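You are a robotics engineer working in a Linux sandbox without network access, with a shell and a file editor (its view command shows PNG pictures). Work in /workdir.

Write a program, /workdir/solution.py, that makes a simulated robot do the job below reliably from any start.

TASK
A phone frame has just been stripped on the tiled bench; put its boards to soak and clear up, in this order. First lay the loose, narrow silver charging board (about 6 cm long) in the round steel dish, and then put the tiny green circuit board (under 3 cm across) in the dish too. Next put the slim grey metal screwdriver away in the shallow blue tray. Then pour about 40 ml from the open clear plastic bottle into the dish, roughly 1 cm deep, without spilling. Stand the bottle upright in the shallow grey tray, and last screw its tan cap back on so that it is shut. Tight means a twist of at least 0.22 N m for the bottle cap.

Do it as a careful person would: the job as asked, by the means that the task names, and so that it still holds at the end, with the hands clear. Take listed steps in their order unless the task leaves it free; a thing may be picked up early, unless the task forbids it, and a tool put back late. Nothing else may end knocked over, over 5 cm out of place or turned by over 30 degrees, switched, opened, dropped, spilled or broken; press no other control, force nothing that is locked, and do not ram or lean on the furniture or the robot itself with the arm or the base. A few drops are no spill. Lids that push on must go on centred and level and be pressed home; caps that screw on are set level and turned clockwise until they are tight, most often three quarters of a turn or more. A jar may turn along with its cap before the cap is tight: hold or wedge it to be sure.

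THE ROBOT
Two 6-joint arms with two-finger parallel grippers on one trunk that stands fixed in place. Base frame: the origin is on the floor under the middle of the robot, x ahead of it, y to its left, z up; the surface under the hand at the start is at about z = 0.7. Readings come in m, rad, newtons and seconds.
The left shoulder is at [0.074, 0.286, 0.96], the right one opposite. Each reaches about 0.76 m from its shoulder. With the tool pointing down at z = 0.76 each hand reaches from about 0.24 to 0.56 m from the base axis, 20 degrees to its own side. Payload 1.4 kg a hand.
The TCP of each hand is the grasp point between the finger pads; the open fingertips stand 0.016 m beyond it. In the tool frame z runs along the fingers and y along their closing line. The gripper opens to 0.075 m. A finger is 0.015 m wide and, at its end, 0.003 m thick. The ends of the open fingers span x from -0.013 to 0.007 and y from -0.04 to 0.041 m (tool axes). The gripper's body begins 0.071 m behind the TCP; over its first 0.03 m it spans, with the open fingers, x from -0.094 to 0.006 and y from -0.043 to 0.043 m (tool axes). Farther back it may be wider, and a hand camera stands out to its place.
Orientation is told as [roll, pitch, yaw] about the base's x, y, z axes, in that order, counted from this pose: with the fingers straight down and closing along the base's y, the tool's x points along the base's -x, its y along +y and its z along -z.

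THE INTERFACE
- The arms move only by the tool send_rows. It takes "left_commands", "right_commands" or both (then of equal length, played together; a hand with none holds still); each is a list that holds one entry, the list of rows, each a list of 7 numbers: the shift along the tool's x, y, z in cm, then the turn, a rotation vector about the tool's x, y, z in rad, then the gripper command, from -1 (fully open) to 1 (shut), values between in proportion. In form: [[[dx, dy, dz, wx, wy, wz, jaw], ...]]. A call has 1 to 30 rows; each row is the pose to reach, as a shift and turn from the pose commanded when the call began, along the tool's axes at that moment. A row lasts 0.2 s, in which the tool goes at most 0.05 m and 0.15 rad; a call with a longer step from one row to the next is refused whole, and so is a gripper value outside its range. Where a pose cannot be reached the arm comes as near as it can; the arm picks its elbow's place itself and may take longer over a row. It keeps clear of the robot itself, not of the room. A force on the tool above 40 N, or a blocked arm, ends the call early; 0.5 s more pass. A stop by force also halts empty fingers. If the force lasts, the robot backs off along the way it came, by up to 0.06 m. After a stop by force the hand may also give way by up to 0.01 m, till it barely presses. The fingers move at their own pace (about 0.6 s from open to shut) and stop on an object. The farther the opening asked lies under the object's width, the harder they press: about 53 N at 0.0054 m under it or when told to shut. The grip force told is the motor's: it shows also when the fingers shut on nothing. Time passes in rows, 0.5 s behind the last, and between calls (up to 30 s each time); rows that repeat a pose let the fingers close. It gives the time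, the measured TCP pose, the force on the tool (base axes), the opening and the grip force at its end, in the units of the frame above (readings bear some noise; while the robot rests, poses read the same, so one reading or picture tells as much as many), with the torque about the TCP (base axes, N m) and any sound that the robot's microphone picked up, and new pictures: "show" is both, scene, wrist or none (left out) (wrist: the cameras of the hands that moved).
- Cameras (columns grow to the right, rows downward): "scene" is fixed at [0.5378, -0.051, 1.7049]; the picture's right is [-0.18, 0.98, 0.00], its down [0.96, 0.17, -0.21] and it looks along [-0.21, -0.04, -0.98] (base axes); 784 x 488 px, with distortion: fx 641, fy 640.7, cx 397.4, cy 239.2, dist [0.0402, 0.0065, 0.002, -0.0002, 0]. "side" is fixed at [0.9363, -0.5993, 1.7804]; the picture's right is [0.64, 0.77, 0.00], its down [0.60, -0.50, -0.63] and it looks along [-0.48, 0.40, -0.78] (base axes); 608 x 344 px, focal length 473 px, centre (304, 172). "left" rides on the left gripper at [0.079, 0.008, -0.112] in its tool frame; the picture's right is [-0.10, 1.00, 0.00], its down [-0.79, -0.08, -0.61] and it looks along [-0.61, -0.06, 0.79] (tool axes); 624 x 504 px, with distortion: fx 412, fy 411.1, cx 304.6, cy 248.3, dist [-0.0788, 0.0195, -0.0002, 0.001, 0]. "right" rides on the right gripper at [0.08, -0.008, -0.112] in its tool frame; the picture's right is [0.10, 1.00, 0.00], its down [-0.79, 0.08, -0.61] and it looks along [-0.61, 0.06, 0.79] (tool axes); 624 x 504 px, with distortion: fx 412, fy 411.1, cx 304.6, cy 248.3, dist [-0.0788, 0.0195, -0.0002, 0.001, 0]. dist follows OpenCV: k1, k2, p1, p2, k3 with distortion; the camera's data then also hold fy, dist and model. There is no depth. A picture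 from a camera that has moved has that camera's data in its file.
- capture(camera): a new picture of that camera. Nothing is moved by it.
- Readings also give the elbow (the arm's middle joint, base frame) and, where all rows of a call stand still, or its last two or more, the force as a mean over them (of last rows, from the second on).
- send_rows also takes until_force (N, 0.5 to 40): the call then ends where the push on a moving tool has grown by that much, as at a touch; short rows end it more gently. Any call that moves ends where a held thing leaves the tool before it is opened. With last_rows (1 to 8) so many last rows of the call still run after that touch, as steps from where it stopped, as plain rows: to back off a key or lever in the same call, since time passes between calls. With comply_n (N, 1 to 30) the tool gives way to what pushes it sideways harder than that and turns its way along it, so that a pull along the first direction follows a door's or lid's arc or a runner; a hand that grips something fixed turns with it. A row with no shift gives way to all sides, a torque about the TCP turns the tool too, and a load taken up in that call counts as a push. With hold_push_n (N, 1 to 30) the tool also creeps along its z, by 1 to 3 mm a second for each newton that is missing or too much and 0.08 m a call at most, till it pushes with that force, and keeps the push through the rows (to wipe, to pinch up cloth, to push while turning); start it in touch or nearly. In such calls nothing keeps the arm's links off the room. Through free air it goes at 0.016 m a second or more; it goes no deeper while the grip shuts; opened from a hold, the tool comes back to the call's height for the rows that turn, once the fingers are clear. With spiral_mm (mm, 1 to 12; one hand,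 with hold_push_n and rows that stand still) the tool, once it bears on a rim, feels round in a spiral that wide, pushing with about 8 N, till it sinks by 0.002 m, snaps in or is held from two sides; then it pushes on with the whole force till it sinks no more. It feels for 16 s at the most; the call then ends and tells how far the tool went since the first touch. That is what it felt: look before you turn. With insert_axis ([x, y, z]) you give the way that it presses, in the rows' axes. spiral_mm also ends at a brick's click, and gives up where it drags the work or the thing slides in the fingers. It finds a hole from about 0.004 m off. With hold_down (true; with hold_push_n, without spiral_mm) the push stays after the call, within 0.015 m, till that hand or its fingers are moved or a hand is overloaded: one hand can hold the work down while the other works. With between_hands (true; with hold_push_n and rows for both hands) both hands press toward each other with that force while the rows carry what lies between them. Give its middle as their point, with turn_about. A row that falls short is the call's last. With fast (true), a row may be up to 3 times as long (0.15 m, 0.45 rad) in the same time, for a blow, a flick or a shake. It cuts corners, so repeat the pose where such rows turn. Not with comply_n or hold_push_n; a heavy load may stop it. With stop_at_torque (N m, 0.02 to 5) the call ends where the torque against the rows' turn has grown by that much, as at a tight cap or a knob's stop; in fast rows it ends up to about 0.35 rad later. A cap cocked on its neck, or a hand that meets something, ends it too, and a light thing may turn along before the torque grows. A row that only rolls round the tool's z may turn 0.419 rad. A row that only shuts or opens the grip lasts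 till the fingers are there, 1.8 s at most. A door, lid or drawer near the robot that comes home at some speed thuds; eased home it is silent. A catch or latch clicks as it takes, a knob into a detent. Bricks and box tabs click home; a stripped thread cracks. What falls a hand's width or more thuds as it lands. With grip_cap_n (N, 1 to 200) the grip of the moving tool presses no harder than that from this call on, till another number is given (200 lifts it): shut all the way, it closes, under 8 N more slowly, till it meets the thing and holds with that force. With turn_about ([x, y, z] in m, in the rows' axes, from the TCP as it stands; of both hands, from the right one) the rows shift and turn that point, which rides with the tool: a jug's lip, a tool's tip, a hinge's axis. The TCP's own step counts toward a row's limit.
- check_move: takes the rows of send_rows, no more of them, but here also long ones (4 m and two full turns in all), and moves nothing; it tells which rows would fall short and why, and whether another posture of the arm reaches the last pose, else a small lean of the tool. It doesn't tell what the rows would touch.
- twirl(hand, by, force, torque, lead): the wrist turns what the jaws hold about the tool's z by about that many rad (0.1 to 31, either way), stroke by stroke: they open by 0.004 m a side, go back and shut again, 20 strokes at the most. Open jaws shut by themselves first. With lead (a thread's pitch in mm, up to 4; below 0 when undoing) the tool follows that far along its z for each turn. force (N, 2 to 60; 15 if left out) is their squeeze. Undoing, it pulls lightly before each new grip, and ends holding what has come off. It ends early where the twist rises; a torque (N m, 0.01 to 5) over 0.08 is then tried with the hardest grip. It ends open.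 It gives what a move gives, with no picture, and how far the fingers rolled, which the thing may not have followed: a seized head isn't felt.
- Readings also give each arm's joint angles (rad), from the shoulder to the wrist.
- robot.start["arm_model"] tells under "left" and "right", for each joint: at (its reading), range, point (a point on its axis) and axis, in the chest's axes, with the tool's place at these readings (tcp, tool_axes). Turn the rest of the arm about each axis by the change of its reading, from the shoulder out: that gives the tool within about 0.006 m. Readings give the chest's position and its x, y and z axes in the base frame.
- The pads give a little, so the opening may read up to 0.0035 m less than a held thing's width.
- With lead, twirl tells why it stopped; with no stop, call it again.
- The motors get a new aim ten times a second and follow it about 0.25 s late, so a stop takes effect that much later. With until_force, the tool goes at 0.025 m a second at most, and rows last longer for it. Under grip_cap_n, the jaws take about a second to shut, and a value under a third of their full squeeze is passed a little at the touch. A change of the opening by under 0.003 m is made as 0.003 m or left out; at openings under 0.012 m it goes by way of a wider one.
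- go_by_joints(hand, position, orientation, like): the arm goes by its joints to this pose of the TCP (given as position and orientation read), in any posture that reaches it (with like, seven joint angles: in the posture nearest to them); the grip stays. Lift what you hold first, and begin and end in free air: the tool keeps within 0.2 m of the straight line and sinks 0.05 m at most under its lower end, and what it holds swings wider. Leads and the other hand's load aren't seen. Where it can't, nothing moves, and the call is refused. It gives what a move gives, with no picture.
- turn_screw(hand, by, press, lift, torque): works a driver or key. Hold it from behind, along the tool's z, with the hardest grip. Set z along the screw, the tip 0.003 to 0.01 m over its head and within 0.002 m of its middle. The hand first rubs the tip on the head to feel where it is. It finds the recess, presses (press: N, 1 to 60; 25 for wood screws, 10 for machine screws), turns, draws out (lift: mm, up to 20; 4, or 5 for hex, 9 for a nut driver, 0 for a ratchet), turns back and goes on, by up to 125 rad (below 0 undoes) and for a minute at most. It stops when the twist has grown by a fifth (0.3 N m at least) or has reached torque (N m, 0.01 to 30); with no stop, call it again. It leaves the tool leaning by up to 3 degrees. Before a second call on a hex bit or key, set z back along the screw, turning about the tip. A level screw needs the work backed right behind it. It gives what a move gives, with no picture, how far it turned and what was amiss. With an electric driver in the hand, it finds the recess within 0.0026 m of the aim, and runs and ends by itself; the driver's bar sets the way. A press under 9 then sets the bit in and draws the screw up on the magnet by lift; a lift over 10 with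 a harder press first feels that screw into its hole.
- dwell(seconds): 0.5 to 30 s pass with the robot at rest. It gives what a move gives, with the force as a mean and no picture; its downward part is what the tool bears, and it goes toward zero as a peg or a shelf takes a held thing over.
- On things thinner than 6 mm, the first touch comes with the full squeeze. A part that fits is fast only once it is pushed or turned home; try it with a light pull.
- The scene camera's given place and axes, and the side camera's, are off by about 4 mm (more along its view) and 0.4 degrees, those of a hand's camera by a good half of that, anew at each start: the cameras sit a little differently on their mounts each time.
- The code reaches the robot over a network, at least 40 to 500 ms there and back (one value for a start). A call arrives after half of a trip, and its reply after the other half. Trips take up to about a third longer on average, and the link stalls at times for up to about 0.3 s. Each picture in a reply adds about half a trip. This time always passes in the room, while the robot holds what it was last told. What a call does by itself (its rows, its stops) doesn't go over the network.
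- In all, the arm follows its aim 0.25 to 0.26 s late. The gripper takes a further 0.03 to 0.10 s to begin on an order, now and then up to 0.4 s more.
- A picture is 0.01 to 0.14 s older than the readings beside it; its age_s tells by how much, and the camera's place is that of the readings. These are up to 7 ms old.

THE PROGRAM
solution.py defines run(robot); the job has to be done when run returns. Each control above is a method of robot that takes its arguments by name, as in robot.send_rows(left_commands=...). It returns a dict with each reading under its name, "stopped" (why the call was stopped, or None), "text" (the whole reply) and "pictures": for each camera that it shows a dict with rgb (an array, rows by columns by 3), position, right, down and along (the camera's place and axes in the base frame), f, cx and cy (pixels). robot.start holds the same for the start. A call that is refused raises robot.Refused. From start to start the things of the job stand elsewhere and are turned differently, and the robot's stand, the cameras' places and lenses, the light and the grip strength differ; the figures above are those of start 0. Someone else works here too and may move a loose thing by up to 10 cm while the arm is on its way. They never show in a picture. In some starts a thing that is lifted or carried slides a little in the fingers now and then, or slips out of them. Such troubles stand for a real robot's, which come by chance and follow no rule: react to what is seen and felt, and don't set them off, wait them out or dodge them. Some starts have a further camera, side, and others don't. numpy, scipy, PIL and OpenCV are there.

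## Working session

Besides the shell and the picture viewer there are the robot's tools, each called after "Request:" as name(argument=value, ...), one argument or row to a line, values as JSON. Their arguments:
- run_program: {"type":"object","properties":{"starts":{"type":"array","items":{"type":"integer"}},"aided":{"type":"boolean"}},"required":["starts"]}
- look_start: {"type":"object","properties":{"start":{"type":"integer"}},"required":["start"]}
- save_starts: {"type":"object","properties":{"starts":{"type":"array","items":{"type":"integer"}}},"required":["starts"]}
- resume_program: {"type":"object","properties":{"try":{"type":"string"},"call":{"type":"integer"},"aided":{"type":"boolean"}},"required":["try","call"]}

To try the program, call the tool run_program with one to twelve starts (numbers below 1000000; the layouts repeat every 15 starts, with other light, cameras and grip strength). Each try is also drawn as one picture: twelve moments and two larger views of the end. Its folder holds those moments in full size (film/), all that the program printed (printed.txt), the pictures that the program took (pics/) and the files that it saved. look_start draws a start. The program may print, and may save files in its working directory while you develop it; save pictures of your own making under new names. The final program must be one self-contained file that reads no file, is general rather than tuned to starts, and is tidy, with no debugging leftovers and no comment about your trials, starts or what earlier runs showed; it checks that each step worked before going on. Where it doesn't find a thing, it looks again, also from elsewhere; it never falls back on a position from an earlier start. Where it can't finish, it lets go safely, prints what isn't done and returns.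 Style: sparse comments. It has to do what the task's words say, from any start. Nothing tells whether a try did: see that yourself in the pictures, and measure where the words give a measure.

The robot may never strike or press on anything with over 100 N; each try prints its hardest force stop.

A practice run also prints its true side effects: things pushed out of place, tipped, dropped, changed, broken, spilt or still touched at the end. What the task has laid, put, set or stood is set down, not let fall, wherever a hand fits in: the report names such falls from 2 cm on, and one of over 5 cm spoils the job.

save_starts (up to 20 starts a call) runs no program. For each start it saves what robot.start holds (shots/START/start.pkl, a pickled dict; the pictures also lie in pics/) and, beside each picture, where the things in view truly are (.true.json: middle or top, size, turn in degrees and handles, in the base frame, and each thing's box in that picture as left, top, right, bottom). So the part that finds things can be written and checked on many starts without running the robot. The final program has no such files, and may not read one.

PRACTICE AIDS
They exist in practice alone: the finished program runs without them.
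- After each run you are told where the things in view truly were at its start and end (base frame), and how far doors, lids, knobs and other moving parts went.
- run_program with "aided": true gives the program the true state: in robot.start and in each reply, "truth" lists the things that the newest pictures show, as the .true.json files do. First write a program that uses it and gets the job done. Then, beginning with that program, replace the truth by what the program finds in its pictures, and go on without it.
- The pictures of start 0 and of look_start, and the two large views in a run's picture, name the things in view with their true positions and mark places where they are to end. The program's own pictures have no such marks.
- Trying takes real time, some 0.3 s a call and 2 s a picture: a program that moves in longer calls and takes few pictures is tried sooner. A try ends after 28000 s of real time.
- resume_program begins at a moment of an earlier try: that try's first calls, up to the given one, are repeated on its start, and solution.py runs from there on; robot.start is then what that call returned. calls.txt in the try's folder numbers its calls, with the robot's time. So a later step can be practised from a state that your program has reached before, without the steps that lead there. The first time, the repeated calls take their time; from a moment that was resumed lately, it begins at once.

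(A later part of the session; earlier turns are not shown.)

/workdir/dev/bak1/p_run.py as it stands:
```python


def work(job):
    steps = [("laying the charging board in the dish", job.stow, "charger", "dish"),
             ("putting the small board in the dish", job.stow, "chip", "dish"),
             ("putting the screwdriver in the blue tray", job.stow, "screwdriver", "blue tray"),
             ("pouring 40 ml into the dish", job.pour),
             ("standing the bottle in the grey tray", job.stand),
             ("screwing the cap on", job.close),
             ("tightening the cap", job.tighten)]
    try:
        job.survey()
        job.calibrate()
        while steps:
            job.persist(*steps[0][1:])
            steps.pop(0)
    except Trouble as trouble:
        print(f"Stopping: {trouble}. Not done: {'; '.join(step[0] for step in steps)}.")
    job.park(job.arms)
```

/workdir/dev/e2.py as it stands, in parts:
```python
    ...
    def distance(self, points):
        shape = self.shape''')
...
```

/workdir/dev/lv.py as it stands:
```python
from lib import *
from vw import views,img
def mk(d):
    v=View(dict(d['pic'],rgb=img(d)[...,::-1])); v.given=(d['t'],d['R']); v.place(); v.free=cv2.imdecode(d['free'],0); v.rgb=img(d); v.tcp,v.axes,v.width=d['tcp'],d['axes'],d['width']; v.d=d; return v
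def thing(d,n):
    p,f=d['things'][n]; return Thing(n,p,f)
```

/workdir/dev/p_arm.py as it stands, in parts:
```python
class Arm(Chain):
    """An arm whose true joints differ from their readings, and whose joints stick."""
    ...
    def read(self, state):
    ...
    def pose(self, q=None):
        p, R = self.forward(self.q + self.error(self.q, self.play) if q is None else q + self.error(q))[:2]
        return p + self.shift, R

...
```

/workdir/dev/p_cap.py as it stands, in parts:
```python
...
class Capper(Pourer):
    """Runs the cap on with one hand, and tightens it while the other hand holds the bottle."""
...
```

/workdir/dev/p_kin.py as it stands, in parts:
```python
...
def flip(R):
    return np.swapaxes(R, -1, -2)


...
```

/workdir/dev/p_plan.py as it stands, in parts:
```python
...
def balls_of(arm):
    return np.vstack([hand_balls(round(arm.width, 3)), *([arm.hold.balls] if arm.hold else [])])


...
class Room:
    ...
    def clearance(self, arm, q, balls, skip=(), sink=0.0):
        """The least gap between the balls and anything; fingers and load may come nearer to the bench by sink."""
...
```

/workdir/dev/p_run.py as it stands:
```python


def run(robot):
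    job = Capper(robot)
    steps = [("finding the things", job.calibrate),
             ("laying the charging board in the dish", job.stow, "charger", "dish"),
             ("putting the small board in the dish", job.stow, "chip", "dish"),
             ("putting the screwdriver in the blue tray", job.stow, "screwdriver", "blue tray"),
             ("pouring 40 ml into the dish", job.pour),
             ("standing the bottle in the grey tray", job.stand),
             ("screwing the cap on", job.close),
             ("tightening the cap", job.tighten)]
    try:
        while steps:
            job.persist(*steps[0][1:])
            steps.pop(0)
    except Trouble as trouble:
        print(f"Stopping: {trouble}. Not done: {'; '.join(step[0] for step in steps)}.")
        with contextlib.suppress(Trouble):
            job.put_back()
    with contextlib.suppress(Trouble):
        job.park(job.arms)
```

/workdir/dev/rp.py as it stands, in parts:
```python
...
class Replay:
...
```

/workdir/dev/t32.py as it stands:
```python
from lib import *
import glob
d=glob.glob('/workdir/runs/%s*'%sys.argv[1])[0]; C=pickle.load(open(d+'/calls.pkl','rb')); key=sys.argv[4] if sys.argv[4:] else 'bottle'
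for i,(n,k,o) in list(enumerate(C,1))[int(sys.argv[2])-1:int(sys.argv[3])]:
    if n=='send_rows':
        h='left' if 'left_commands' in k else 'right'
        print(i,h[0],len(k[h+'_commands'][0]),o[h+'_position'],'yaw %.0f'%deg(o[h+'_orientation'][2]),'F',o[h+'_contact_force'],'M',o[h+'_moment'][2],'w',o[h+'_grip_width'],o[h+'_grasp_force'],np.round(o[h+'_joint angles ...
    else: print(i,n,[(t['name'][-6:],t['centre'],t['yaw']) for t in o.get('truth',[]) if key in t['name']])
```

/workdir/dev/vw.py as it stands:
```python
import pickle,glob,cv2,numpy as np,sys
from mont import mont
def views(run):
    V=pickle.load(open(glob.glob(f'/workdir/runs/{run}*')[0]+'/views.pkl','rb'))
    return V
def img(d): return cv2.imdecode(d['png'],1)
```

View /workdir/runs/056_start247/film.png

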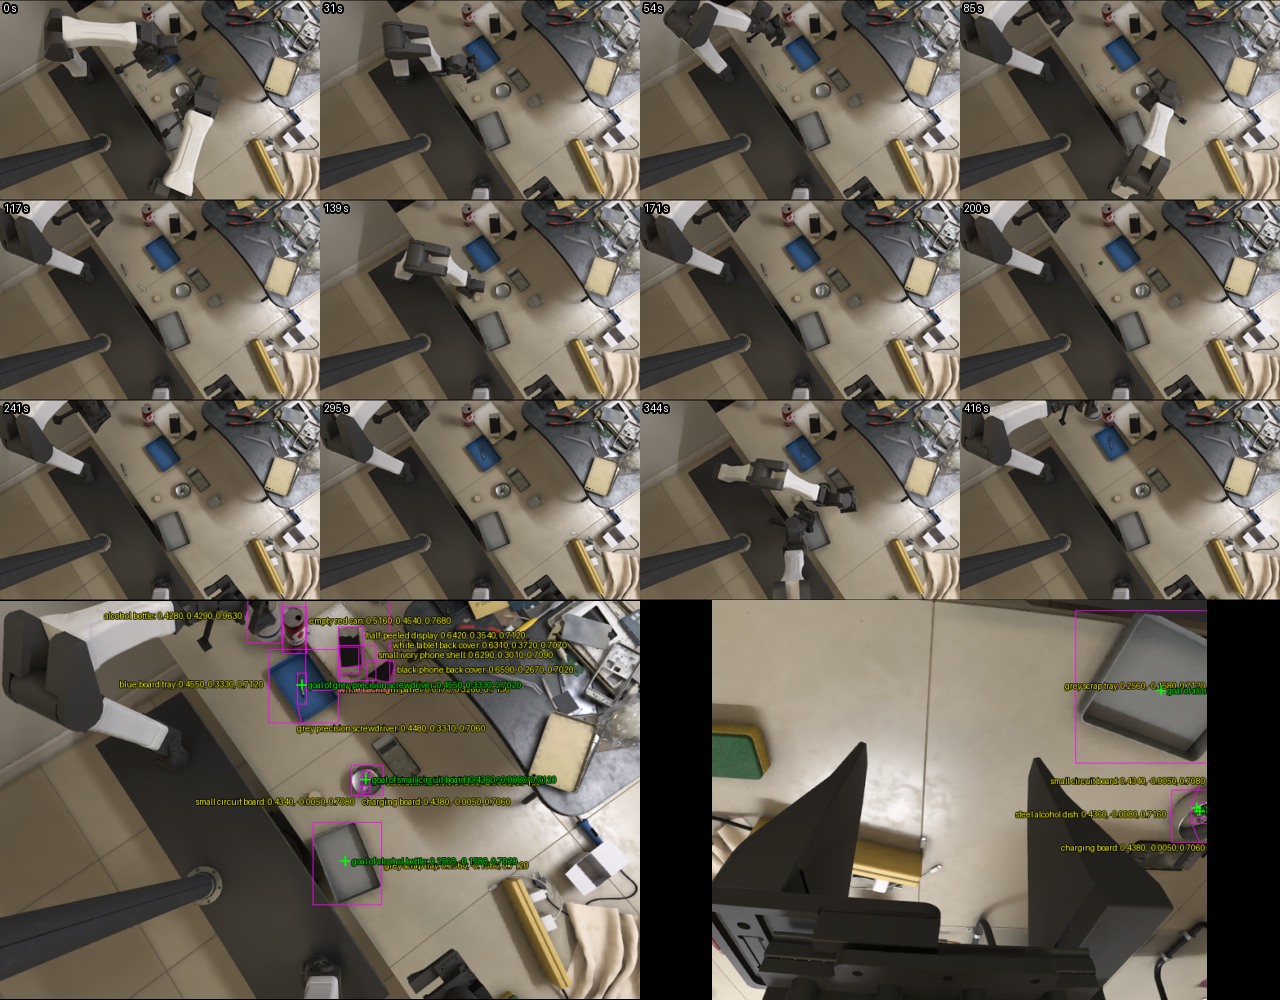

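```bash
cd /workdir/dev; sed -i "s/for t in o.get('truth',\[\]) if key in t\['name'\]\])/for t in o.get('truth',[]) if key in t['name'] and 'centre' in t])/" t32.py; Q=1 python t32.py 056_start247 105 153 "blue board"; ls /workdir/runs/056_start247/pics | tail -40 | tr '\n' ' '; ls /workdir/runs/056_start247/film
```

```text
105 l 7 [0.4681, 0.2432, 0.7209] yaw 73 F [-5.2, 0.1, 3.5] M 0.02 w 0.0073 36.1 [-0.05  1.01  1.46  0.77  1.34  1.2 ] 
106 l 3 [0.4684, 0.2432, 0.7208] yaw 72 F [-2.5, -1.1, 4.0] M 0.0 w 0.0193 0.0 [-0.05  1.01  1.46  0.77  1.34  1.2 ] 
107 l 8 [0.4712, 0.2439, 0.7674] yaw 73 F [2.8, 0.6, -2.6] M -0.01 w 0.0193 0.1 [-0.05  0.9   1.45  0.87  1.35  1.21] 
108 l 16 [0.2247, 0.4292, 0.9695] yaw 2 F [3.9, 1.2, 0.8] M 0.09 w 0.0193 0.1 [-0.58 -0.08  1.95  1.3   1.54 -0.54] 
109 capture [('d tray', [0.474, 0.238, 0.712], -90.0)]
110 capture [('d tray', [0.474, 0.238, 0.712], -90.0)]
111 l 26 [0.4656, -0.1244, 0.8184] yaw -26 F [-2.7, 4.7, 1.1] M -0.06 w 0.0745 0.0 [ 0.87  0.82  1.64 -0.3   1.85  0.23] 
112 l 2 [0.4705, -0.1226, 0.8232] yaw -24 F [2.1, -4.5, -2.9] M -0.04 w 0.0745 0.0 [ 0.86  0.82  1.65 -0.31  1.85  0.23] 
113 capture []
114 l 2 [0.4672, -0.1203, 0.8243] yaw -25 F [3.1, -3.5, -2.1] M 0.02 w 0.0745 0.1 [ 0.86  0.8   1.66 -0.31  1.84  0.23] 
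115 l 3 [0.4882, -0.1279, 0.8098] yaw -24 F [-4.3, 3.9, 1.4] M 0.06 w 0.0745 0.2 [ 0.84  0.9   1.55 -0.3   1.83  0.22] 
116 capture []
117 l 2 [0.4843, -0.1327, 0.8077] yaw -26 F [-3.5, 4.0, 0.8] M -0.04 w 0.0745 0.0 [ 0.85  0.9   1.54 -0.29  1.84  0.22] 
118 l 2 [0.4921, -0.1333, 0.8034] yaw -25 F [-4.4, 3.6, 1.2] M 0.01 w 0.0745 0.0 [ 0.84  0.93  1.5  -0.29  1.83  0.22] 
119 l 2 [0.4953, -0.1324, 0.805] yaw -25 F [-3.5, 4.4, 1.7] M 0.0 w 0.0745 0.0 [ 0.84  0.93  1.5  -0.28  1.83  0.22] 
120 l 2 [0.4918, -0.1349, 0.8024] yaw -25 F [-1.2, 1.3, 1.1] M 0.0 w 0.0745 0.1 [ 0.84  0.94  1.5  -0.28  1.84  0.22] 
121 l 2 [0.4911, -0.138, 0.805] yaw -25 F [3.5, -4.0, -2.1] M 0.04 w 0.0745 0.0 [ 0.85  0.94  1.5  -0.29  1.83  0.22] 
122 l 12 [0.5325, -0.1554, 0.7768] yaw -25 F [-4.2, 3.5, 2.7] M 0.04 w 0.0745 0.1 [ 0.81  1.15  1.18 -0.18  1.8   0.2 ] 
123 l 4 [0.5329, -0.1553, 0.7771] yaw -25 F [-4.5, 3.9, 1.7] M 0.05 w 0.0692 49.4 [ 0.81  1.15  1.18 -0.18  1.8   0.2 ] 
124 l 5 [0.5294, -0.1517, 0.7811] yaw -26 F [4.3, -5.3, -3.5] M 0.06 w 0.0692 49.1 [ 0.81  1.13  1.18 -0.13  1.8   0.2 ] 
125 l 8 [0.4923, -0.1357, 0.8045] yaw -27 F [4.1, -3.6, -3.7] M -0.02 w 0.0692 50.3 [ 0.84  0.94  1.45 -0.21  1.81  0.21] 
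126 r 3 [0.2235, -0.4267, 0.9724] yaw -2 F [-0.2, -0.4, -0.3] M -0.02 w 0.075 0.1 [-0.56 -0.1   1.95  1.3   1.56 -0.53] 
127 r 23 [0.2659, -0.031, 0.841] yaw -54 F [-0.2, 0.0, 1.8] M 0.08 w 0.075 0.1 [ 0.99  0.04  2.8  -0.5   1.97  1.68] 
128 capture []
129 r 3 [0.2659, -0.0311, 0.8409] yaw -54 F [0.2, 0.6, 1.8] M 0.07 w 0.075 0.0 [ 0.99  0.04  2.8  -0.5   1.97  1.68] 
130 l 29 [0.5051, 0.3463, 0.9439] yaw -2 F [0.9, -0.1, -2.0] M 0.08 w 0.0692 49.6 [-0.19  0.12  2.1  -0.01  1.29 -0.14] 
131 l 8 [0.4255, 0.4294, 0.9637] yaw 5 F [3.7, 1.3, 0.3] M 0.09 w 0.0692 50.1 [-0.5  -0.12  2.28  0.06  1.13 -0.24] 
132 r 26 [0.2184, -0.4251, 0.9666] yaw -2 F [-1.8, 1.9, -1.4] M -0.02 w 0.075 0.1 [-0.57 -0.1   1.98  1.29  1.55 -0.54] 
133 capture [('d tray', [0.474, 0.238, 0.712], -90.0)]
134 r 21 [0.4481, -0.0689, 0.7947] yaw 103 F [-3.8, -2.1, -0.3] M -0.03 w 0.075 0.1 [ 0.38  0.81  1.48  0.78  0.9  -1.4 ] 
135 capture []
136 l 29 [0.468, 0.1873, 0.7916] yaw -92 F [-2.0, 0.3, -0.6] M 0.04 w 0.0692 49.4 [ 0.31  0.7   1.64  0.69  1.43 -1.27] 
137 l 12 [0.4823, 0.0614, 0.7965] yaw -128 F [-4.9, 4.4, -0.3] M 0.04 w 0.0692 49.9 [ 0.61  1.    1.07  1.09  1.58 -1.62] 
138 check_move [('d tray', [0.474, 0.238, 0.712], -90.0)]
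139 r 3 [0.4485, -0.0694, 0.7946] yaw 103 F [-3.6, -1.8, 0.8] M -0.04 w 0.075 0.2 [ 0.38  0.81  1.48  0.78  0.9  -1.4 ] 
140 r 3 [0.4486, -0.0694, 0.7946] yaw 103 F [-4.5, -1.4, 0.6] M -0.06 w 0.075 0.0 [ 0.38  0.81  1.48  0.78  0.9  -1.4 ] 
141 r 3 [0.4486, -0.0694, 0.7946] yaw 103 F [-2.4, -1.8, 0.5] M -0.04 w 0.075 0.0 [ 0.38  0.81  1.48  0.78  0.9  -1.4 ] 
142 r 3 [0.4486, -0.0691, 0.7945] yaw 103 F [-2.4, -2.0, 0.6] M -0.09 w 0.075 0.0 [ 0.38  0.81  1.48  0.78  0.9  -1.4 ] 
143 r 3 [0.4486, -0.0691, 0.7945] yaw 103 F [-3.4, -0.7, 0.8] M -0.03 w 0.075 0.0 [ 0.38  0.81  1.47  0.78  0.9  -1.4 ] 
144 r 3 [0.4487, -0.0691, 0.7945] yaw 103 F [-2.8, -0.7, 0.3] M -0.04 w 0.075 0.0 [ 0.38  0.81  1.47  0.78  0.9  -1.4 ] 
145 r 3 [0.4487, -0.0691, 0.7945] yaw 103 F [-3.5, -0.2, 1.4] M -0.06 w 0.075 0.2 [ 0.38  0.81  1.47  0.78  0.9  -1.4 ] 
146 r 3 [0.4487, -0.0691, 0.7944] yaw 103 F [-3.7, -1.8, -0.2] M 0.0 w 0.075 0.0 [ 0.38  0.81  1.47  0.78  0.9  -1.4 ] 
147 r 3 [0.4488, -0.0691, 0.7944] yaw 103 F [-3.2, -1.8, 0.7] M -0.02 w 0.075 0.1 [ 0.38  0.81  1.47  0.78  0.9  -1.4 ] 
148 r 3 [0.4488, -0.0691, 0.7944] yaw 103 F [-3.2, -1.0, 0.8] M -0.04 w 0.075 0.1 [ 0.38  0.81  1.47  0.78  0.9  -1.4 ] 
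149 r 3 [0.4489, -0.0691, 0.7944] yaw 103 F [-3.0, -1.2, 0.3] M -0.06 w 0.075 0.1 [ 0.38  0.81  1.47  0.78  0.9  -1.4 ] 
150 r 3 [0.4489, -0.0691, 0.7944] yaw 103 F [-2.6, -1.4, 0.3] M -0.01 w 0.075 0.0 [ 0.38  0.81  1.47  0.78  0.9  -1.4 ] 
151 l 29 [0.4548, 0.289, 0.8824] yaw -37 F [3.5, -0.7, -0.7] M -0.04 w 0.0692 49.9 [-0.02  0.22  2.04  0.35  1.32 -0.56] 
152 l 13 [0.425, 0.4297, 0.9619] yaw 5 F [3.3, 1.4, -0.7] M 0.01 w 0.0692 50.2 [-0.5  -0.12  2.28  0.06  1.14 -0.24] 
153 r 21 [0.2231, -0.4265, 0.9705] yaw -1 F [2.9, -1.5, 0.2] M 0.03 w 0.075 0.0 [-0.57 -0.09  1.95  1.3   1.54 -0.55] 
056_scene.json 056_scene.png 059_left.json 059_left.png 067_left.json 067_left.png 077_scene.json 077_scene.png 078_scene.json 078_scene.png 081_left.json 081_left.png 091_scene.json 091_scene.png 094_left.json 094_left.png 103_left.json 103_left.png 111_scene.json 111_scene.png 112_scene.json 112_scene.png 114_left.json 114_left.png 126_left.json 126_left.png 134_scene.json 134_scene.png 135_scene.json 135_scene.png 138_left.json 138_left.png 141_left.json 141_left.png 155_right.json 155_right.png 160_scene.json 160_scene.png 162_right.json 162_right.png 00_0s.png
01_31s.png
02_54s.png
03_85s.png
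04_117s.png
05_139s.png
06_171s.png
07_200s.png
08_241s.png
09_295s.png
10_344s.png
11_416s.png
```

```bash
cd /workdir/runs/056_start247; python - <<'E'
import cv2,numpy as np
a=[cv2.resize(cv2.imread(f),(624,440)) for f in ('pics/155_right.png','pics/162_right.png','film/10_344s.png','film/11_416s.png')]
cv2.imwrite('/tmp/a.png',np.vstack([np.hstack(a[:2]),np.hstack(a[2:])]))
E
cat /workdir/dev/rp.py | head -40; cat /workdir/dev/st.py | head -60
```

```text
from lv import *
import glob
class End(Exception): pass
class Replay:
    class Refused(Exception): pass
    def __init__(s,run):
        s.dir=d=glob.glob(f'/workdir/runs/{run}*')[0]; s.C=pickle.load(open(d+'/calls.pkl','rb')); s.V={v['n']:v for v in pickle.load(open(d+'/views.pkl','rb'))}
        s.start=pickle.load(open(d+'/start.pkl','rb')) if os.path.exists(d+'/start.pkl') else load(int(d.split('start')[1])); s.n=0; s.stop=10**9
    def __getattr__(s,name):
        def f(**k):
            if s.n>=min(len(s.C),s.stop): raise End()
            n,kk,o=s.C[s.n]; s.n+=1
            assert n==name,(s.n,n,name)
            if n=='capture': v=s.V[s.n]; o=dict(o,pictures={kk['camera']:dict(v['pic'],rgb=img(v)[...,::-1].copy())})
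            return o
        return f
    def view(s,J,n):
        d=s.V[n]; pic=dict(d['pic'],rgb=img(d)[...,::-1].copy())
        if d['tag']=='scene':
            v=View(pic); v.noise[:]=J.scene.noise if J.scene else 0; v.place()
        else:
            a=J.arms[d['tag']=='right']; a.q=None; a.play=0.; a.read(s.start)
            for nm,k,o in s.C[:n]:
                if nm=='send_rows' and a.hand+'_commands' in k: a.read(o)
            v=HandView(pic,a)
        v.rgb=img(d); v.d=d; return v
STATE = {'things': {'bottle': ([0.3171793284097972, -0.2558594919586623, 9.637139775946048e-05], 0.702), 'blue tray': ([0.5199707336018339, 0.24264766540515673, 1.5791821506187758], 0.7000000264026084), 'grey tray': ([0.3262492487131953, -0.24948530685341305, 1.608156731795922], 0.6999999672084461), 'phone': ([0.5961650495924561, 0.0011450957312351467, 1.5733395684155622], 0.6999999493322242), 'dish': ([0.47116362390984123, 0.02279704790197744, -0.013505582220837732], 0.6999998603361186), 'can': ([0.5580000000000004, 0.46000000000000085, 0.0], 0.7)}, 'finished': {'chip', 'screwdriver', 'bottle', 'charger'}, 'front': 0.24, 'noise': [0.0013779376872675028, 0.0013453270528131058, 0.0016005283450165203, 0.0034386808250044553, -0.004999389747325421, 0.008595708483854407], 'parked': [True, False], 'arms': [{'faults': [0.005191596653933368, -0.010954923982989083, 0.009988491540585561, -0.0003118804940027735, 0.029701931999794515, -0.025557532773785103, 0.0, 0.0006140172522815431, 0.0010635988191176199, 0.006840873539874975, 0.009578821231308522, 0.00047470583322111934, -0.002102918607653582, -0.0022882972301650627, -0.002132627780997109, -0.0006566700736464714, 0.001615466491538904, 0.0016739202985898507], 'eye': [0.07918189601561619, 0.007295778488763608, -0.11435966939319937], 'told_eye':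 [0.07943667520402539, 0.007718237221680488, -0.11271740892742964], 'lens': [[-0.0966503990143181, -0.7874932456062885, -0.6086978630608514], [0.9953182679809148, -0.07616490398747126, -0.05950170437938541], [0.0004957760034192778, -0.6115989662557099, 0.7911677816247968]], 'home': [[-0.15455179515573642, 0.0337472830250882, -0.19349680912739203, -0.21121873560053558, 0.07982915606525372, -4.793159682616328e-05], [-0.2412324756578219, -0.01841175324352197, 0.10556747636287975, 0.11523615804551444, 0.146093094228221, -0.04401792930847028], [-0.0, -0.2658261467934553, -0.21405102562743747, 0.03740327890174764, -0.020111669178254587, -8.750835963680741e-05]], 'play': -1.0, 'jaw': -1.0, 'push': np.float64(0.0), 'aim': [-0.5894727572982281, -0.10696173215649304, 1.958954336871306, 1.2793362462971714, 1.543676150917482, -0.5450157917493007], 'hold': None}, {'faults': [-0.006166570440388183, 0.017537902400846562, -0.018292138169387077, 0.020648474330636022, -0.008159801969042682, -0.0739487951743046, 0.0, -0.00018664641920600425, 0.0010591291556438995, 0.0036227594096772883, 0.00774056578836343, 0.0010100464494836293, -0.0016194739314376993, -0.0023574114832525107, 0.002856321974524653, -0.0011764066689112524, -0.003390168329562235, -0.0003950315140930058], 'eye': [0.07766815330845059, -0.00707809512336466, -0.10915857868257661], 'told_eye': [0.07921741296937224, -0.008160001048098131, -0.11198438959362626], 'lens': [[0.0976820069440503, -0.7866757773114478, -0.6095895725082683], [0.9952176547658739, 0.07708253242003721, 0.06000085697745086], [-0.00021251281630389884, -0.6125353088493306, 0.7904431986241386]], 'home': [[-0.14891738534657106, 0.006839923797513461, -0.22278471791470475, -0.21256430854499506, 0.07816580091833872, -8.240039163512331e-05], [0.23860288764798582, 0.0036314538671452807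, -0.11828091209237378, -0.11285469007175235, -0.14694387958649716, 0.044067609605761025], [0.0, -0.2605330800503531, -0.2145722386259649, 0.03746477950947502, -0.01964644366810248, -8.121203759084134e-05]], 'play': -1.0, 'jaw': 1.0, 'push': np.float64(0.0), 'aim': [0.9662063838859527, 0.9614926670534959, 1.2692924345955168, 0.8732064802740559, 1.583613149298289, -0.7285076515869227], 'hold': ('cap', [0.0, 0.0, 0.016000000000000014], [[-1.0, -6.156560312366006e-16, 0.0], [-6.154947515228773e-16, 1.0, 0.0], [0.0, 0.0, -1.0]], [[-0.01589752149139985, 0.0010404817588853573, 0.016000000000000014, 0.0], [-0.013303513558943329, 0.008889124018192451, 0.016000000000000014, 0.0], [-0.007044997229971491, 0.01428921994630654, 0.016000000000000014, 0.0], [0.0010404817588853454, 0.01589752149139985, 0.016000000000000014, 0.0], [0.008889124018192442, 0.013303513558943334, 0.016000000000000014, 0.0], [0.014289219946306534, 0.007044997229971503, 0.016000000000000014, 0.0], [0.015897521491399853, -0.00104048175888534, 0.016000000000000014, 0.0], [0.013303513558943334, -0.008889124018192442, 0.016000000000000014, 0.0], [0.0070449972299714975, -0.014289219946306539, 0.016000000000000014, 0.0], [-0.0010404817588853413, -0.015897521491399853, 0.016000000000000014, 0.0], [-0.008889124018192451, -0.013303513558943325, 0.016000000000000014, 0.0], [-0.014289219946306542, -0.007044997229971485, 0.016000000000000014, 0.0]])}], 'start': {'chest position': [-0.0001, 0.0001, 0.96], 'chest axes': [[1.0, 0.0, 0.0], [0.0, 1.0, 0.0], [0.0, 0.0, 1.0]], 'arm_model': {'left': {'at': [0.49899, 0.19652, 0.0, 1.5338, 1.40569, 1.57516, 0.49707], 'range': [[-2.58309, 3.01942], [-1.53589, 2.05949], [0.0, 0.0], [0.03491, 3.05433], [-1.53589, 1.53589], [0.03491, 3.10669], [-2.05949, 2.05949]], 'point': [[0.06, 0.3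, -0.0409], [0.0775, 0.2904, 0.0], [0.0775, 0.2904, 0.0], [0.1228, 0.2657, 0.2589], [0.3436, 0.1454, 0.2792], [0.3786, 0.1263, 0.2055], [0.3442, 0.1453, 0.1699]], 'axis': [[0.0, 0.0, -1.0], [0.4786, 0.878, 0.0], [0.0, 0.0, 0.0], [0.4786, 0.878, 0.0], [0.4786, 0.878, 0.0], [0.878, -0.4786, 0.0056], [-0.007, -0.0012, 1.0]], 'slides': [False, False, False, False, False, False, False], 'tcp': [0.3011, 0.1455, 0.0386], 'tool_axes': [[-1.0, 0.0019, -0.007], [0.0019, 1.0, 0.0013], [0.007, 0.0012, -1.0]]}, 'right': {'at': [0.48799, 0.17488, 0.0, 1.68197, 1.27758, 1.57656, 0.48642], 'range': [[-2.58309, 3.01942], [-1.53589, 2.05949], [0.0, 0.0], [0.03491, 3.05433], [-1.53589, 1.53589], [0.03491, 3.10669], [-2.05949, 2.05949]], 'point': [[0.06, -0.3, -0.0409], [0.0777, -0.2906, 0.0], [0.0777, -0.2906, 0.0], [0.1182, -0.2691, 0.26], [0.3408, -0.1509, 0.2484], [0.3761, -0.1322, 0.1747], [0.3416, -0.1508, 0.1391]], 'axis': [[0.0, 0.0, 1.0], [-0.4689, 0.8833, 0.0], [0.0, 0.0, 0.0], [-0.4689, 0.8833, 0.0], [-0.4689, 0.8833, 0.0], [-0.8832, -0.4689, -0.0071], [0.0089, -0.0018, -1.0]], 'slides': [False, False, False, False, False, False, False], 'tcp': [0.2987, -0.1511, 0.0077], 'tool_axes': [[-1.0, -0.0016, -0.0089], [-0.0016, 1.0, -0.0018], [0.0089, -0.0018, -1.0]]}}}}
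def restore(r, cls):
    import types
    r.start = dict(r.start, **STATE['start']); r.start['pictures'] = {h: dict(position=np.zeros(3), right=[1, 0, 0], down=[0, 1, 0], along=[0, 0, 1]) for h in HANDS}
    J = cls(r); J.things = {n: Thing(n, *t) for n, t in STATE['things'].items()}; J.finished = STATE['finished']; J.front = STATE['front']; J.berth = .015
    J.scene = types.SimpleNamespace(noise=np.array(STATE['noise'])); J.parked = {a for a, p in zip(J.arms, STATE['parked']) if p}
    for a, s in zip(J.arms, STATE['arms']):
        a.faults[:] = s['faults']; a.play, a.jaw, a.push = s['play'], s['jaw'], s['push']
        for k in ('eye', 'told_eye', 'lens', 'home', 'aim'): setattr(a, k, np.array(s[k]))
        if s['hold']:
            a.hold = Hold.__new__(Hold); a.hold.name = s['hold'][0]; a.hold.foot, a.hold.axes, a.hold.balls = map(np.array, s['hold'][1:])
    return J
```

View /tmp/a.png

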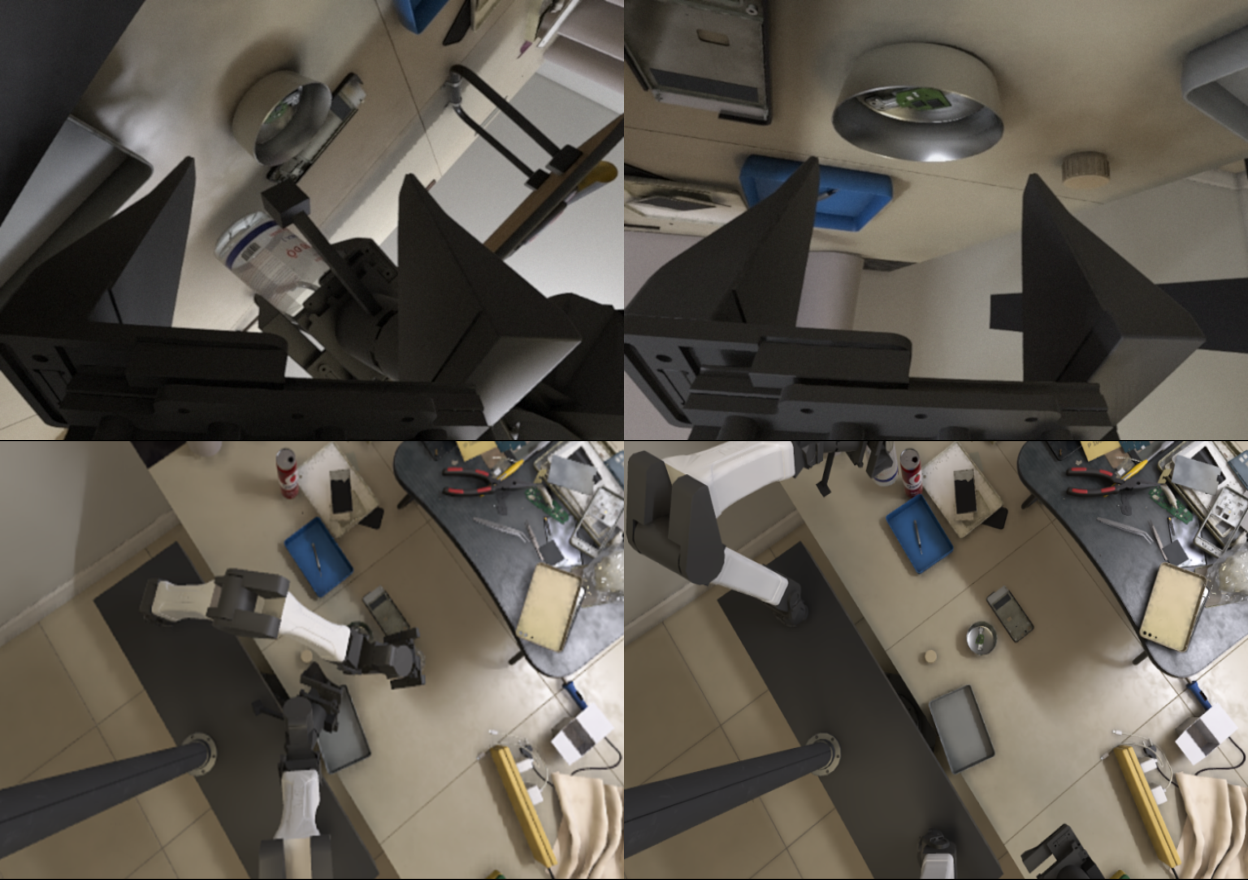

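```bash
cd /workdir/dev; cat lv.py | head -20; cat > t70.py <<'E'
from rp import *
r=Replay('056_start247'); J=Capper(r)
f=Arm.follow
def follow(arm,path,*a,**k):
    if r.n>120 and arm.hold:
        q=np.array(path); b=balls_of(arm); p,R=arm.pose(q); c=p[:,None]+b[:,:3]@flip(R)
        g=(J.things['blue tray'].distance(c)-b[:,3]); print(r.n,arm.hand,'tray gap min %.1f at %d/%d'%(g.min()*1e3,g.min(1).argmin(),len(q)),c.reshape(-1,3)[g.argmin()].round(3),'all',(J.clearance(arm,q,b)*1e3).round()[::3], 'tilt',np.degrees(np.arccos((R@arm.hold.axes)[:,2,2])).round()[::3])
    return f(arm,path,*a,**k)
Arm.follow=follow
import builtins
Capper_=Capper
try:
    import solution
except Exception as e: pass
globals()['Capper']=lambda robot:J
try:
    src=open('p_run.py').read(); exec(src); run(r)
except End: print('end')
E
OMP_NUM_THREADS=1 timeout 500 python t70.py
```

```text
from lib import *
from vw import views,img
def mk(d):
    v=View(dict(d['pic'],rgb=img(d)[...,::-1])); v.given=(d['t'],d['R']); v.place(); v.free=cv2.imdecode(d['free'],0); v.rgb=img(d); v.tcp,v.axes,v.width=d['tcp'],d['axes'],d['width']; v.d=d; return v
def thing(d,n):
    p,f=d['things'][n]; return Thing(n,p,f)
Trying again: the chip is not between the fingers.
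123 left tray gap min 211.1 at 0/4 [ 0.409 -0.088  0.773] all [ 4. 15.] tilt [0. 0.]
124 left tray gap min 208.4 at 4/7 [ 0.383 -0.075  0.799] all [ 8. 24. 39.] tilt [1. 1. 0.]
Trying again: there is no clear way for the right arm.
Trying again: the dish is not where it was seen.
129 left tray gap min 93.0 at 13/35 [0.555 0.127 0.811] all [18. 43. 61. 51. 41. 38. 43. 56. 77. 64. 52. 40.] tilt [2. 2. 3. 3. 3. 3. 3. 3. 3. 2. 1. 0.]
135 left tray gap min 7.8 at 33/39 [0.513 0.146 0.731] all [ 40.  41.  40.  52.  41.  32.  32.  27.  22.  21.  15.   5. -28.] tilt [ 2.  7. 11. 16. 19. 26. 33. 39. 45. 50. 54. 57. 59.]
Trying again: the dish is out of the bottle's reach.
Trying again: the dish is out of the bottle's reach.
Trying again: the dish is out of the bottle's reach.
Trying again: the dish is out of the bottle's reach.
Trying again: the dish is out of the bottle's reach.
Trying again: the dish is out of the bottle's reach.
Trying again: the dish is out of the bottle's reach.
Trying again: the dish is out of the bottle's reach.
Trying again: the dish is out of the bottle's reach.
Trying again: the dish is out of the bottle's reach.
Trying again: the dish is out of the bottle's reach.
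Trying again: the dish is out of the bottle's reach.
Stopping: it would not work after several tries. Not done: pouring 40 ml into the dish; standing the bottle in the grey tray; screwing the cap on; tightening the cap.
150 left tray gap min -3.3 at 5/40 [0.498 0.149 0.718] all [-34. -21.   4.  10.   5.  14.  31.  49.  67.  86.  79.  58.  55.  37.] tilt [59. 57. 54. 51. 49. 46. 43. 38. 32. 26. 19. 12.  5.  0.]
```

```bash
cd /workdir/dev; cat lib.py; grep -l "Arm.follow\|def follow\|Fake" t*.py e*.py; grep -c check_move /workdir/runs/0[45]*/notes.txt | grep -v ":0"; grep -h check_move /workdir/runs/0[45]*/notes.txt | cut -c1-150 | sort -k3 | uniq -c -f2 | head -20; cat ed.py; grep -h "no clear way" /workdir/runs/0[45]*/notes.txt | cut -c1-100
```

```text
import sys,os,pickle,time
_src=''.join(open('/workdir/dev/'+f).read() for f in os.environ.get('PARTS','p_kin.py p_arm.py p_view.py p_world.py p_plan.py p_eyes.py p_job.py p_pour.py p_cap.py').split() if os.path.exists('/workdir/dev/'+f))
exec(compile(_src,'all','exec'))
deg=np.degrees
np.set_printoptions(precision=4, suppress=True, linewidth=170)
from ds import data,RUNS
from mont import mont
from lay import layout
KEY={'blue tray':'blue','grey tray':'grey','screwdriver':'driver'}
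def truths(tr):
    out={}
    for n in SHAPES:
        k=KEY.get(n,n)
        if k in tr: out[n]=tr[k]+[0,0,np.pi/2*(n=='charger')]
    return out
class Fake:
    def __init__(s,st): s.start=st
def load(s): return pickle.load(open(f'/workdir/shots/{s}/start.pkl','rb'))
def handview(a,o):
    a.q,a.play,a.state=o['q'],o['play'],o['state']
    return HandView(o['pictures'][a.hand],a)
def cached(s):
    C=pickle.load(open('/workdir/dev/calib.pkl','rb'))[s]; st,caps,tr=data(s); T=truths(tr); T.update(C['things']); arms={h:Arm(Fake(st),h) for h in HANDS}; V={}
    for h,a in arms.items(): a.faults[:]=C['faults'][h]; a.eye=C['eye'][h]
    for k,o in caps:
        if k in HANDS: v=handview(arms[k],o); v.noise[:]=C['noise'][k,o['tag']]; key=k[0]+o['tag']
        else:
            v=View(o['pictures'][k]); key=k+'2'*(k in V)
            if k=='scene': v.noise[:]=C['scene']
        v.place(); v.rgb=o['pictures'][k]['rgb']; V[key]=v
    return T,arms,V
def patch(v,pose,z,half,step):
    a=np.arange(-half[0],half[0]+1e-9,step); b=np.arange(half[1],-half[1]-1e-9,-step); x,y=np.meshgrid(a,b)
    P=np.dstack([x,y,0*x])@turn_about(UP,pose[2]).T+[pose[0],pose[1],z]; u=v.project(P); return v.sample(u,v.rgb[...,::-1].copy()),v.shows(u)

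def room(s,cls=None):
    st=load(s); tr=layout(s%15)
    if s%15: tr['blue']=np.r_[tr['cap'][:2]+[.18,.2],-np.pi/2]
    tr['phone']=np.r_[tr['cap'][:2]+[.26,-.04],-np.pi/2]; tr['can']=np.r_[tr['cap'][:2]+[.226,.414],0]
    J=(cls or Tidier)(Fake(st)); J.things={n:Thing(n,p) for n,p in truths(tr).items()}; J.berth=.015
    for a in J.arms: a.q=a.solve(a.base+[.19,.1*np.sign(a.base[1]),1],tool_axes(0.)); a.aim=a.q.copy()
    return J
t2.py
t3.py
t4.py
t48.py
t51.py
t65.py
t70.py
train.py
/workdir/runs/044_start210/notes.txt:1
/workdir/runs/044_start212/notes.txt:2
/workdir/runs/044_start217/notes.txt:1
/workdir/runs/047_start228/notes.txt:1
/workdir/runs/047_start229/notes.txt:1
/workdir/runs/047_start230/notes.txt:1
/workdir/runs/047_start236/notes.txt:1
/workdir/runs/047_start237/notes.txt:1
/workdir/runs/048_start231/notes.txt:1
/workdir/runs/048_start234/notes.txt:1
/workdir/runs/048_start235/notes.txt:1
/workdir/runs/048_start238/notes.txt:1
/workdir/runs/048_start239/notes.txt:2
/workdir/runs/052_start242/notes.txt:2
/workdir/runs/052_start248/notes.txt:1
/workdir/runs/052_start250/notes.txt:1
/workdir/runs/052_start251/notes.txt:1
/workdir/runs/055_start240/notes.txt:1
/workdir/runs/055_start241/notes.txt:1
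/workdir/runs/055_start243/notes.txt:1
/workdir/runs/055_start245/notes.txt:1
/workdir/runs/055_start246/notes.txt:1
/workdir/runs/055_start278/notes.txt:1
/workdir/runs/056_start247/notes.txt:1
/workdir/runs/056_start249/notes.txt:1
/workdir/runs/056_start252/notes.txt:1
/workdir/runs/056_start253/notes.txt:1
/workdir/runs/056_start254/notes.txt:1
/workdir/runs/056_start259/notes.txt:1
     28 [112 318s] check_move None ['every row is in reach']
      1 [138 379s] check_move None ['left hand would fall short: row 2, 3, 4, 5, 6 (row 2: the arm would meet the other arm; short by 0.006 m and 0.07 rad; no
      1 [135 305s] check_move None ['right hand would fall short: row 1 (row 1: the arm would meet the other arm; short by 0.006 m and 0.0 rad; another postur
      1 [115 304s] check_move None ['right hand would fall short: row 1, 2 (row 1: the arm would meet the other arm; short by 0.008 m and 0.017 rad; another p
      1 [116 315s] check_move None ['right hand would fall short: row 6 (row 6: the arm would meet the other arm; short by 0.011 m and 0.14 rad; no clear post
def sub(f,a,b):
    s=open(f).read(); assert s.count(a)==1,(f,s.count(a),a); open(f,'w').write(s.replace(a,b))
def between(f,a,b,new):
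    s=open(f).read(); i=s.index(a); j=s.index(b,i) if b else len(s); open(f,'w').write(s[:i]+new+s[j:])
[125 332s] >>> Trying again: there is no clear way for the right arm.
```

```bash
cd /workdir/dev; cat lay.py | head -30; cat t48.py | head -50; mkdir -p bak2; cp p_*.py bak2/
```

```text
import json,glob,numpy as np
def layout(s):
    th={}
    for k in (s,s+15):
      for f in glob.glob(f'/workdir/shots/{k}/pics/*.true.json'):
        for t in json.load(open(f))['things']: th[t['name']]=t
    N=dict(bottle='alcohol bottle',blue='blue board tray',grey='grey scrap tray',cap='bottle cap',charger='charging board',chip='small circuit board',driver='grey precision screwdriver',dish='steel alcohol dish')
    if 'blue board tray' not in th: th['blue board tray']=dict(centre=[.57,.14,.712],yaw=-90)
    return {k:np.array([*th[n]['centre'][:2],np.radians(th[n]['yaw'])]) for k,n in N.items()}
from lib import *
S=list(range(20))+list(range(100,140))
L=[layout(s) for s in range(15)]
pts=np.array([np.r_[l[n][:2],.7] for l in L for n in('charger','chip','driver','cap','grey','bottle')])
res=[];hid={}
for s in S:
    st=load(s); J=Room(Fake(st)); p=st['pictures']['scene']; v=View(p)
    res.append(np.median(norm(v.slopes(pts,np.array([0,1.,0])),axis=1))/1000)
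    rays=np.linspace(pts,v.t,60)
    for a in J.arms:
        sg=np.sign(a.base[1])
        for name,(d,yaw,lean) in dict(now=([.19,.1*sg,1],0,0),low=([.2,.12*sg,.92],30*sg,0),side=([.12,.16*sg,.98],50*sg,0),side2=([.1,.17*sg,1.0],20*sg,0),side3=([.14,.15*sg,.95],0,0),inner=([.12,-.2*sg,1.0],-60*sg,0),inner2=([.1,-.18*sg,.95],-60*sg,0)).items():
            P,R=a.base+d,tool_axes(rad(yaw),rad(lean)); q,m=a.reach(P,R)
            J.parked=set(J.arms); c=J.clearance(a,q,hand_balls(.075))
            g=J.distance_to(a,rays,[q]).min(0)
            hid.setdefault((a.hand,name),[]).append(((g<.015).mean(),m,c))
print(np.sort(res).round(2))
for k,v in hid.items(): v=np.array(v); print(k,'mean hidden %.3f'%v[:,0].mean(),'starts>0',(v[:,0]>0).sum(),'max %.2f'%v[:,0].max(),'margin %.2f clear %.3f'%(v[:,1].min(),v[:,2].min()))
```

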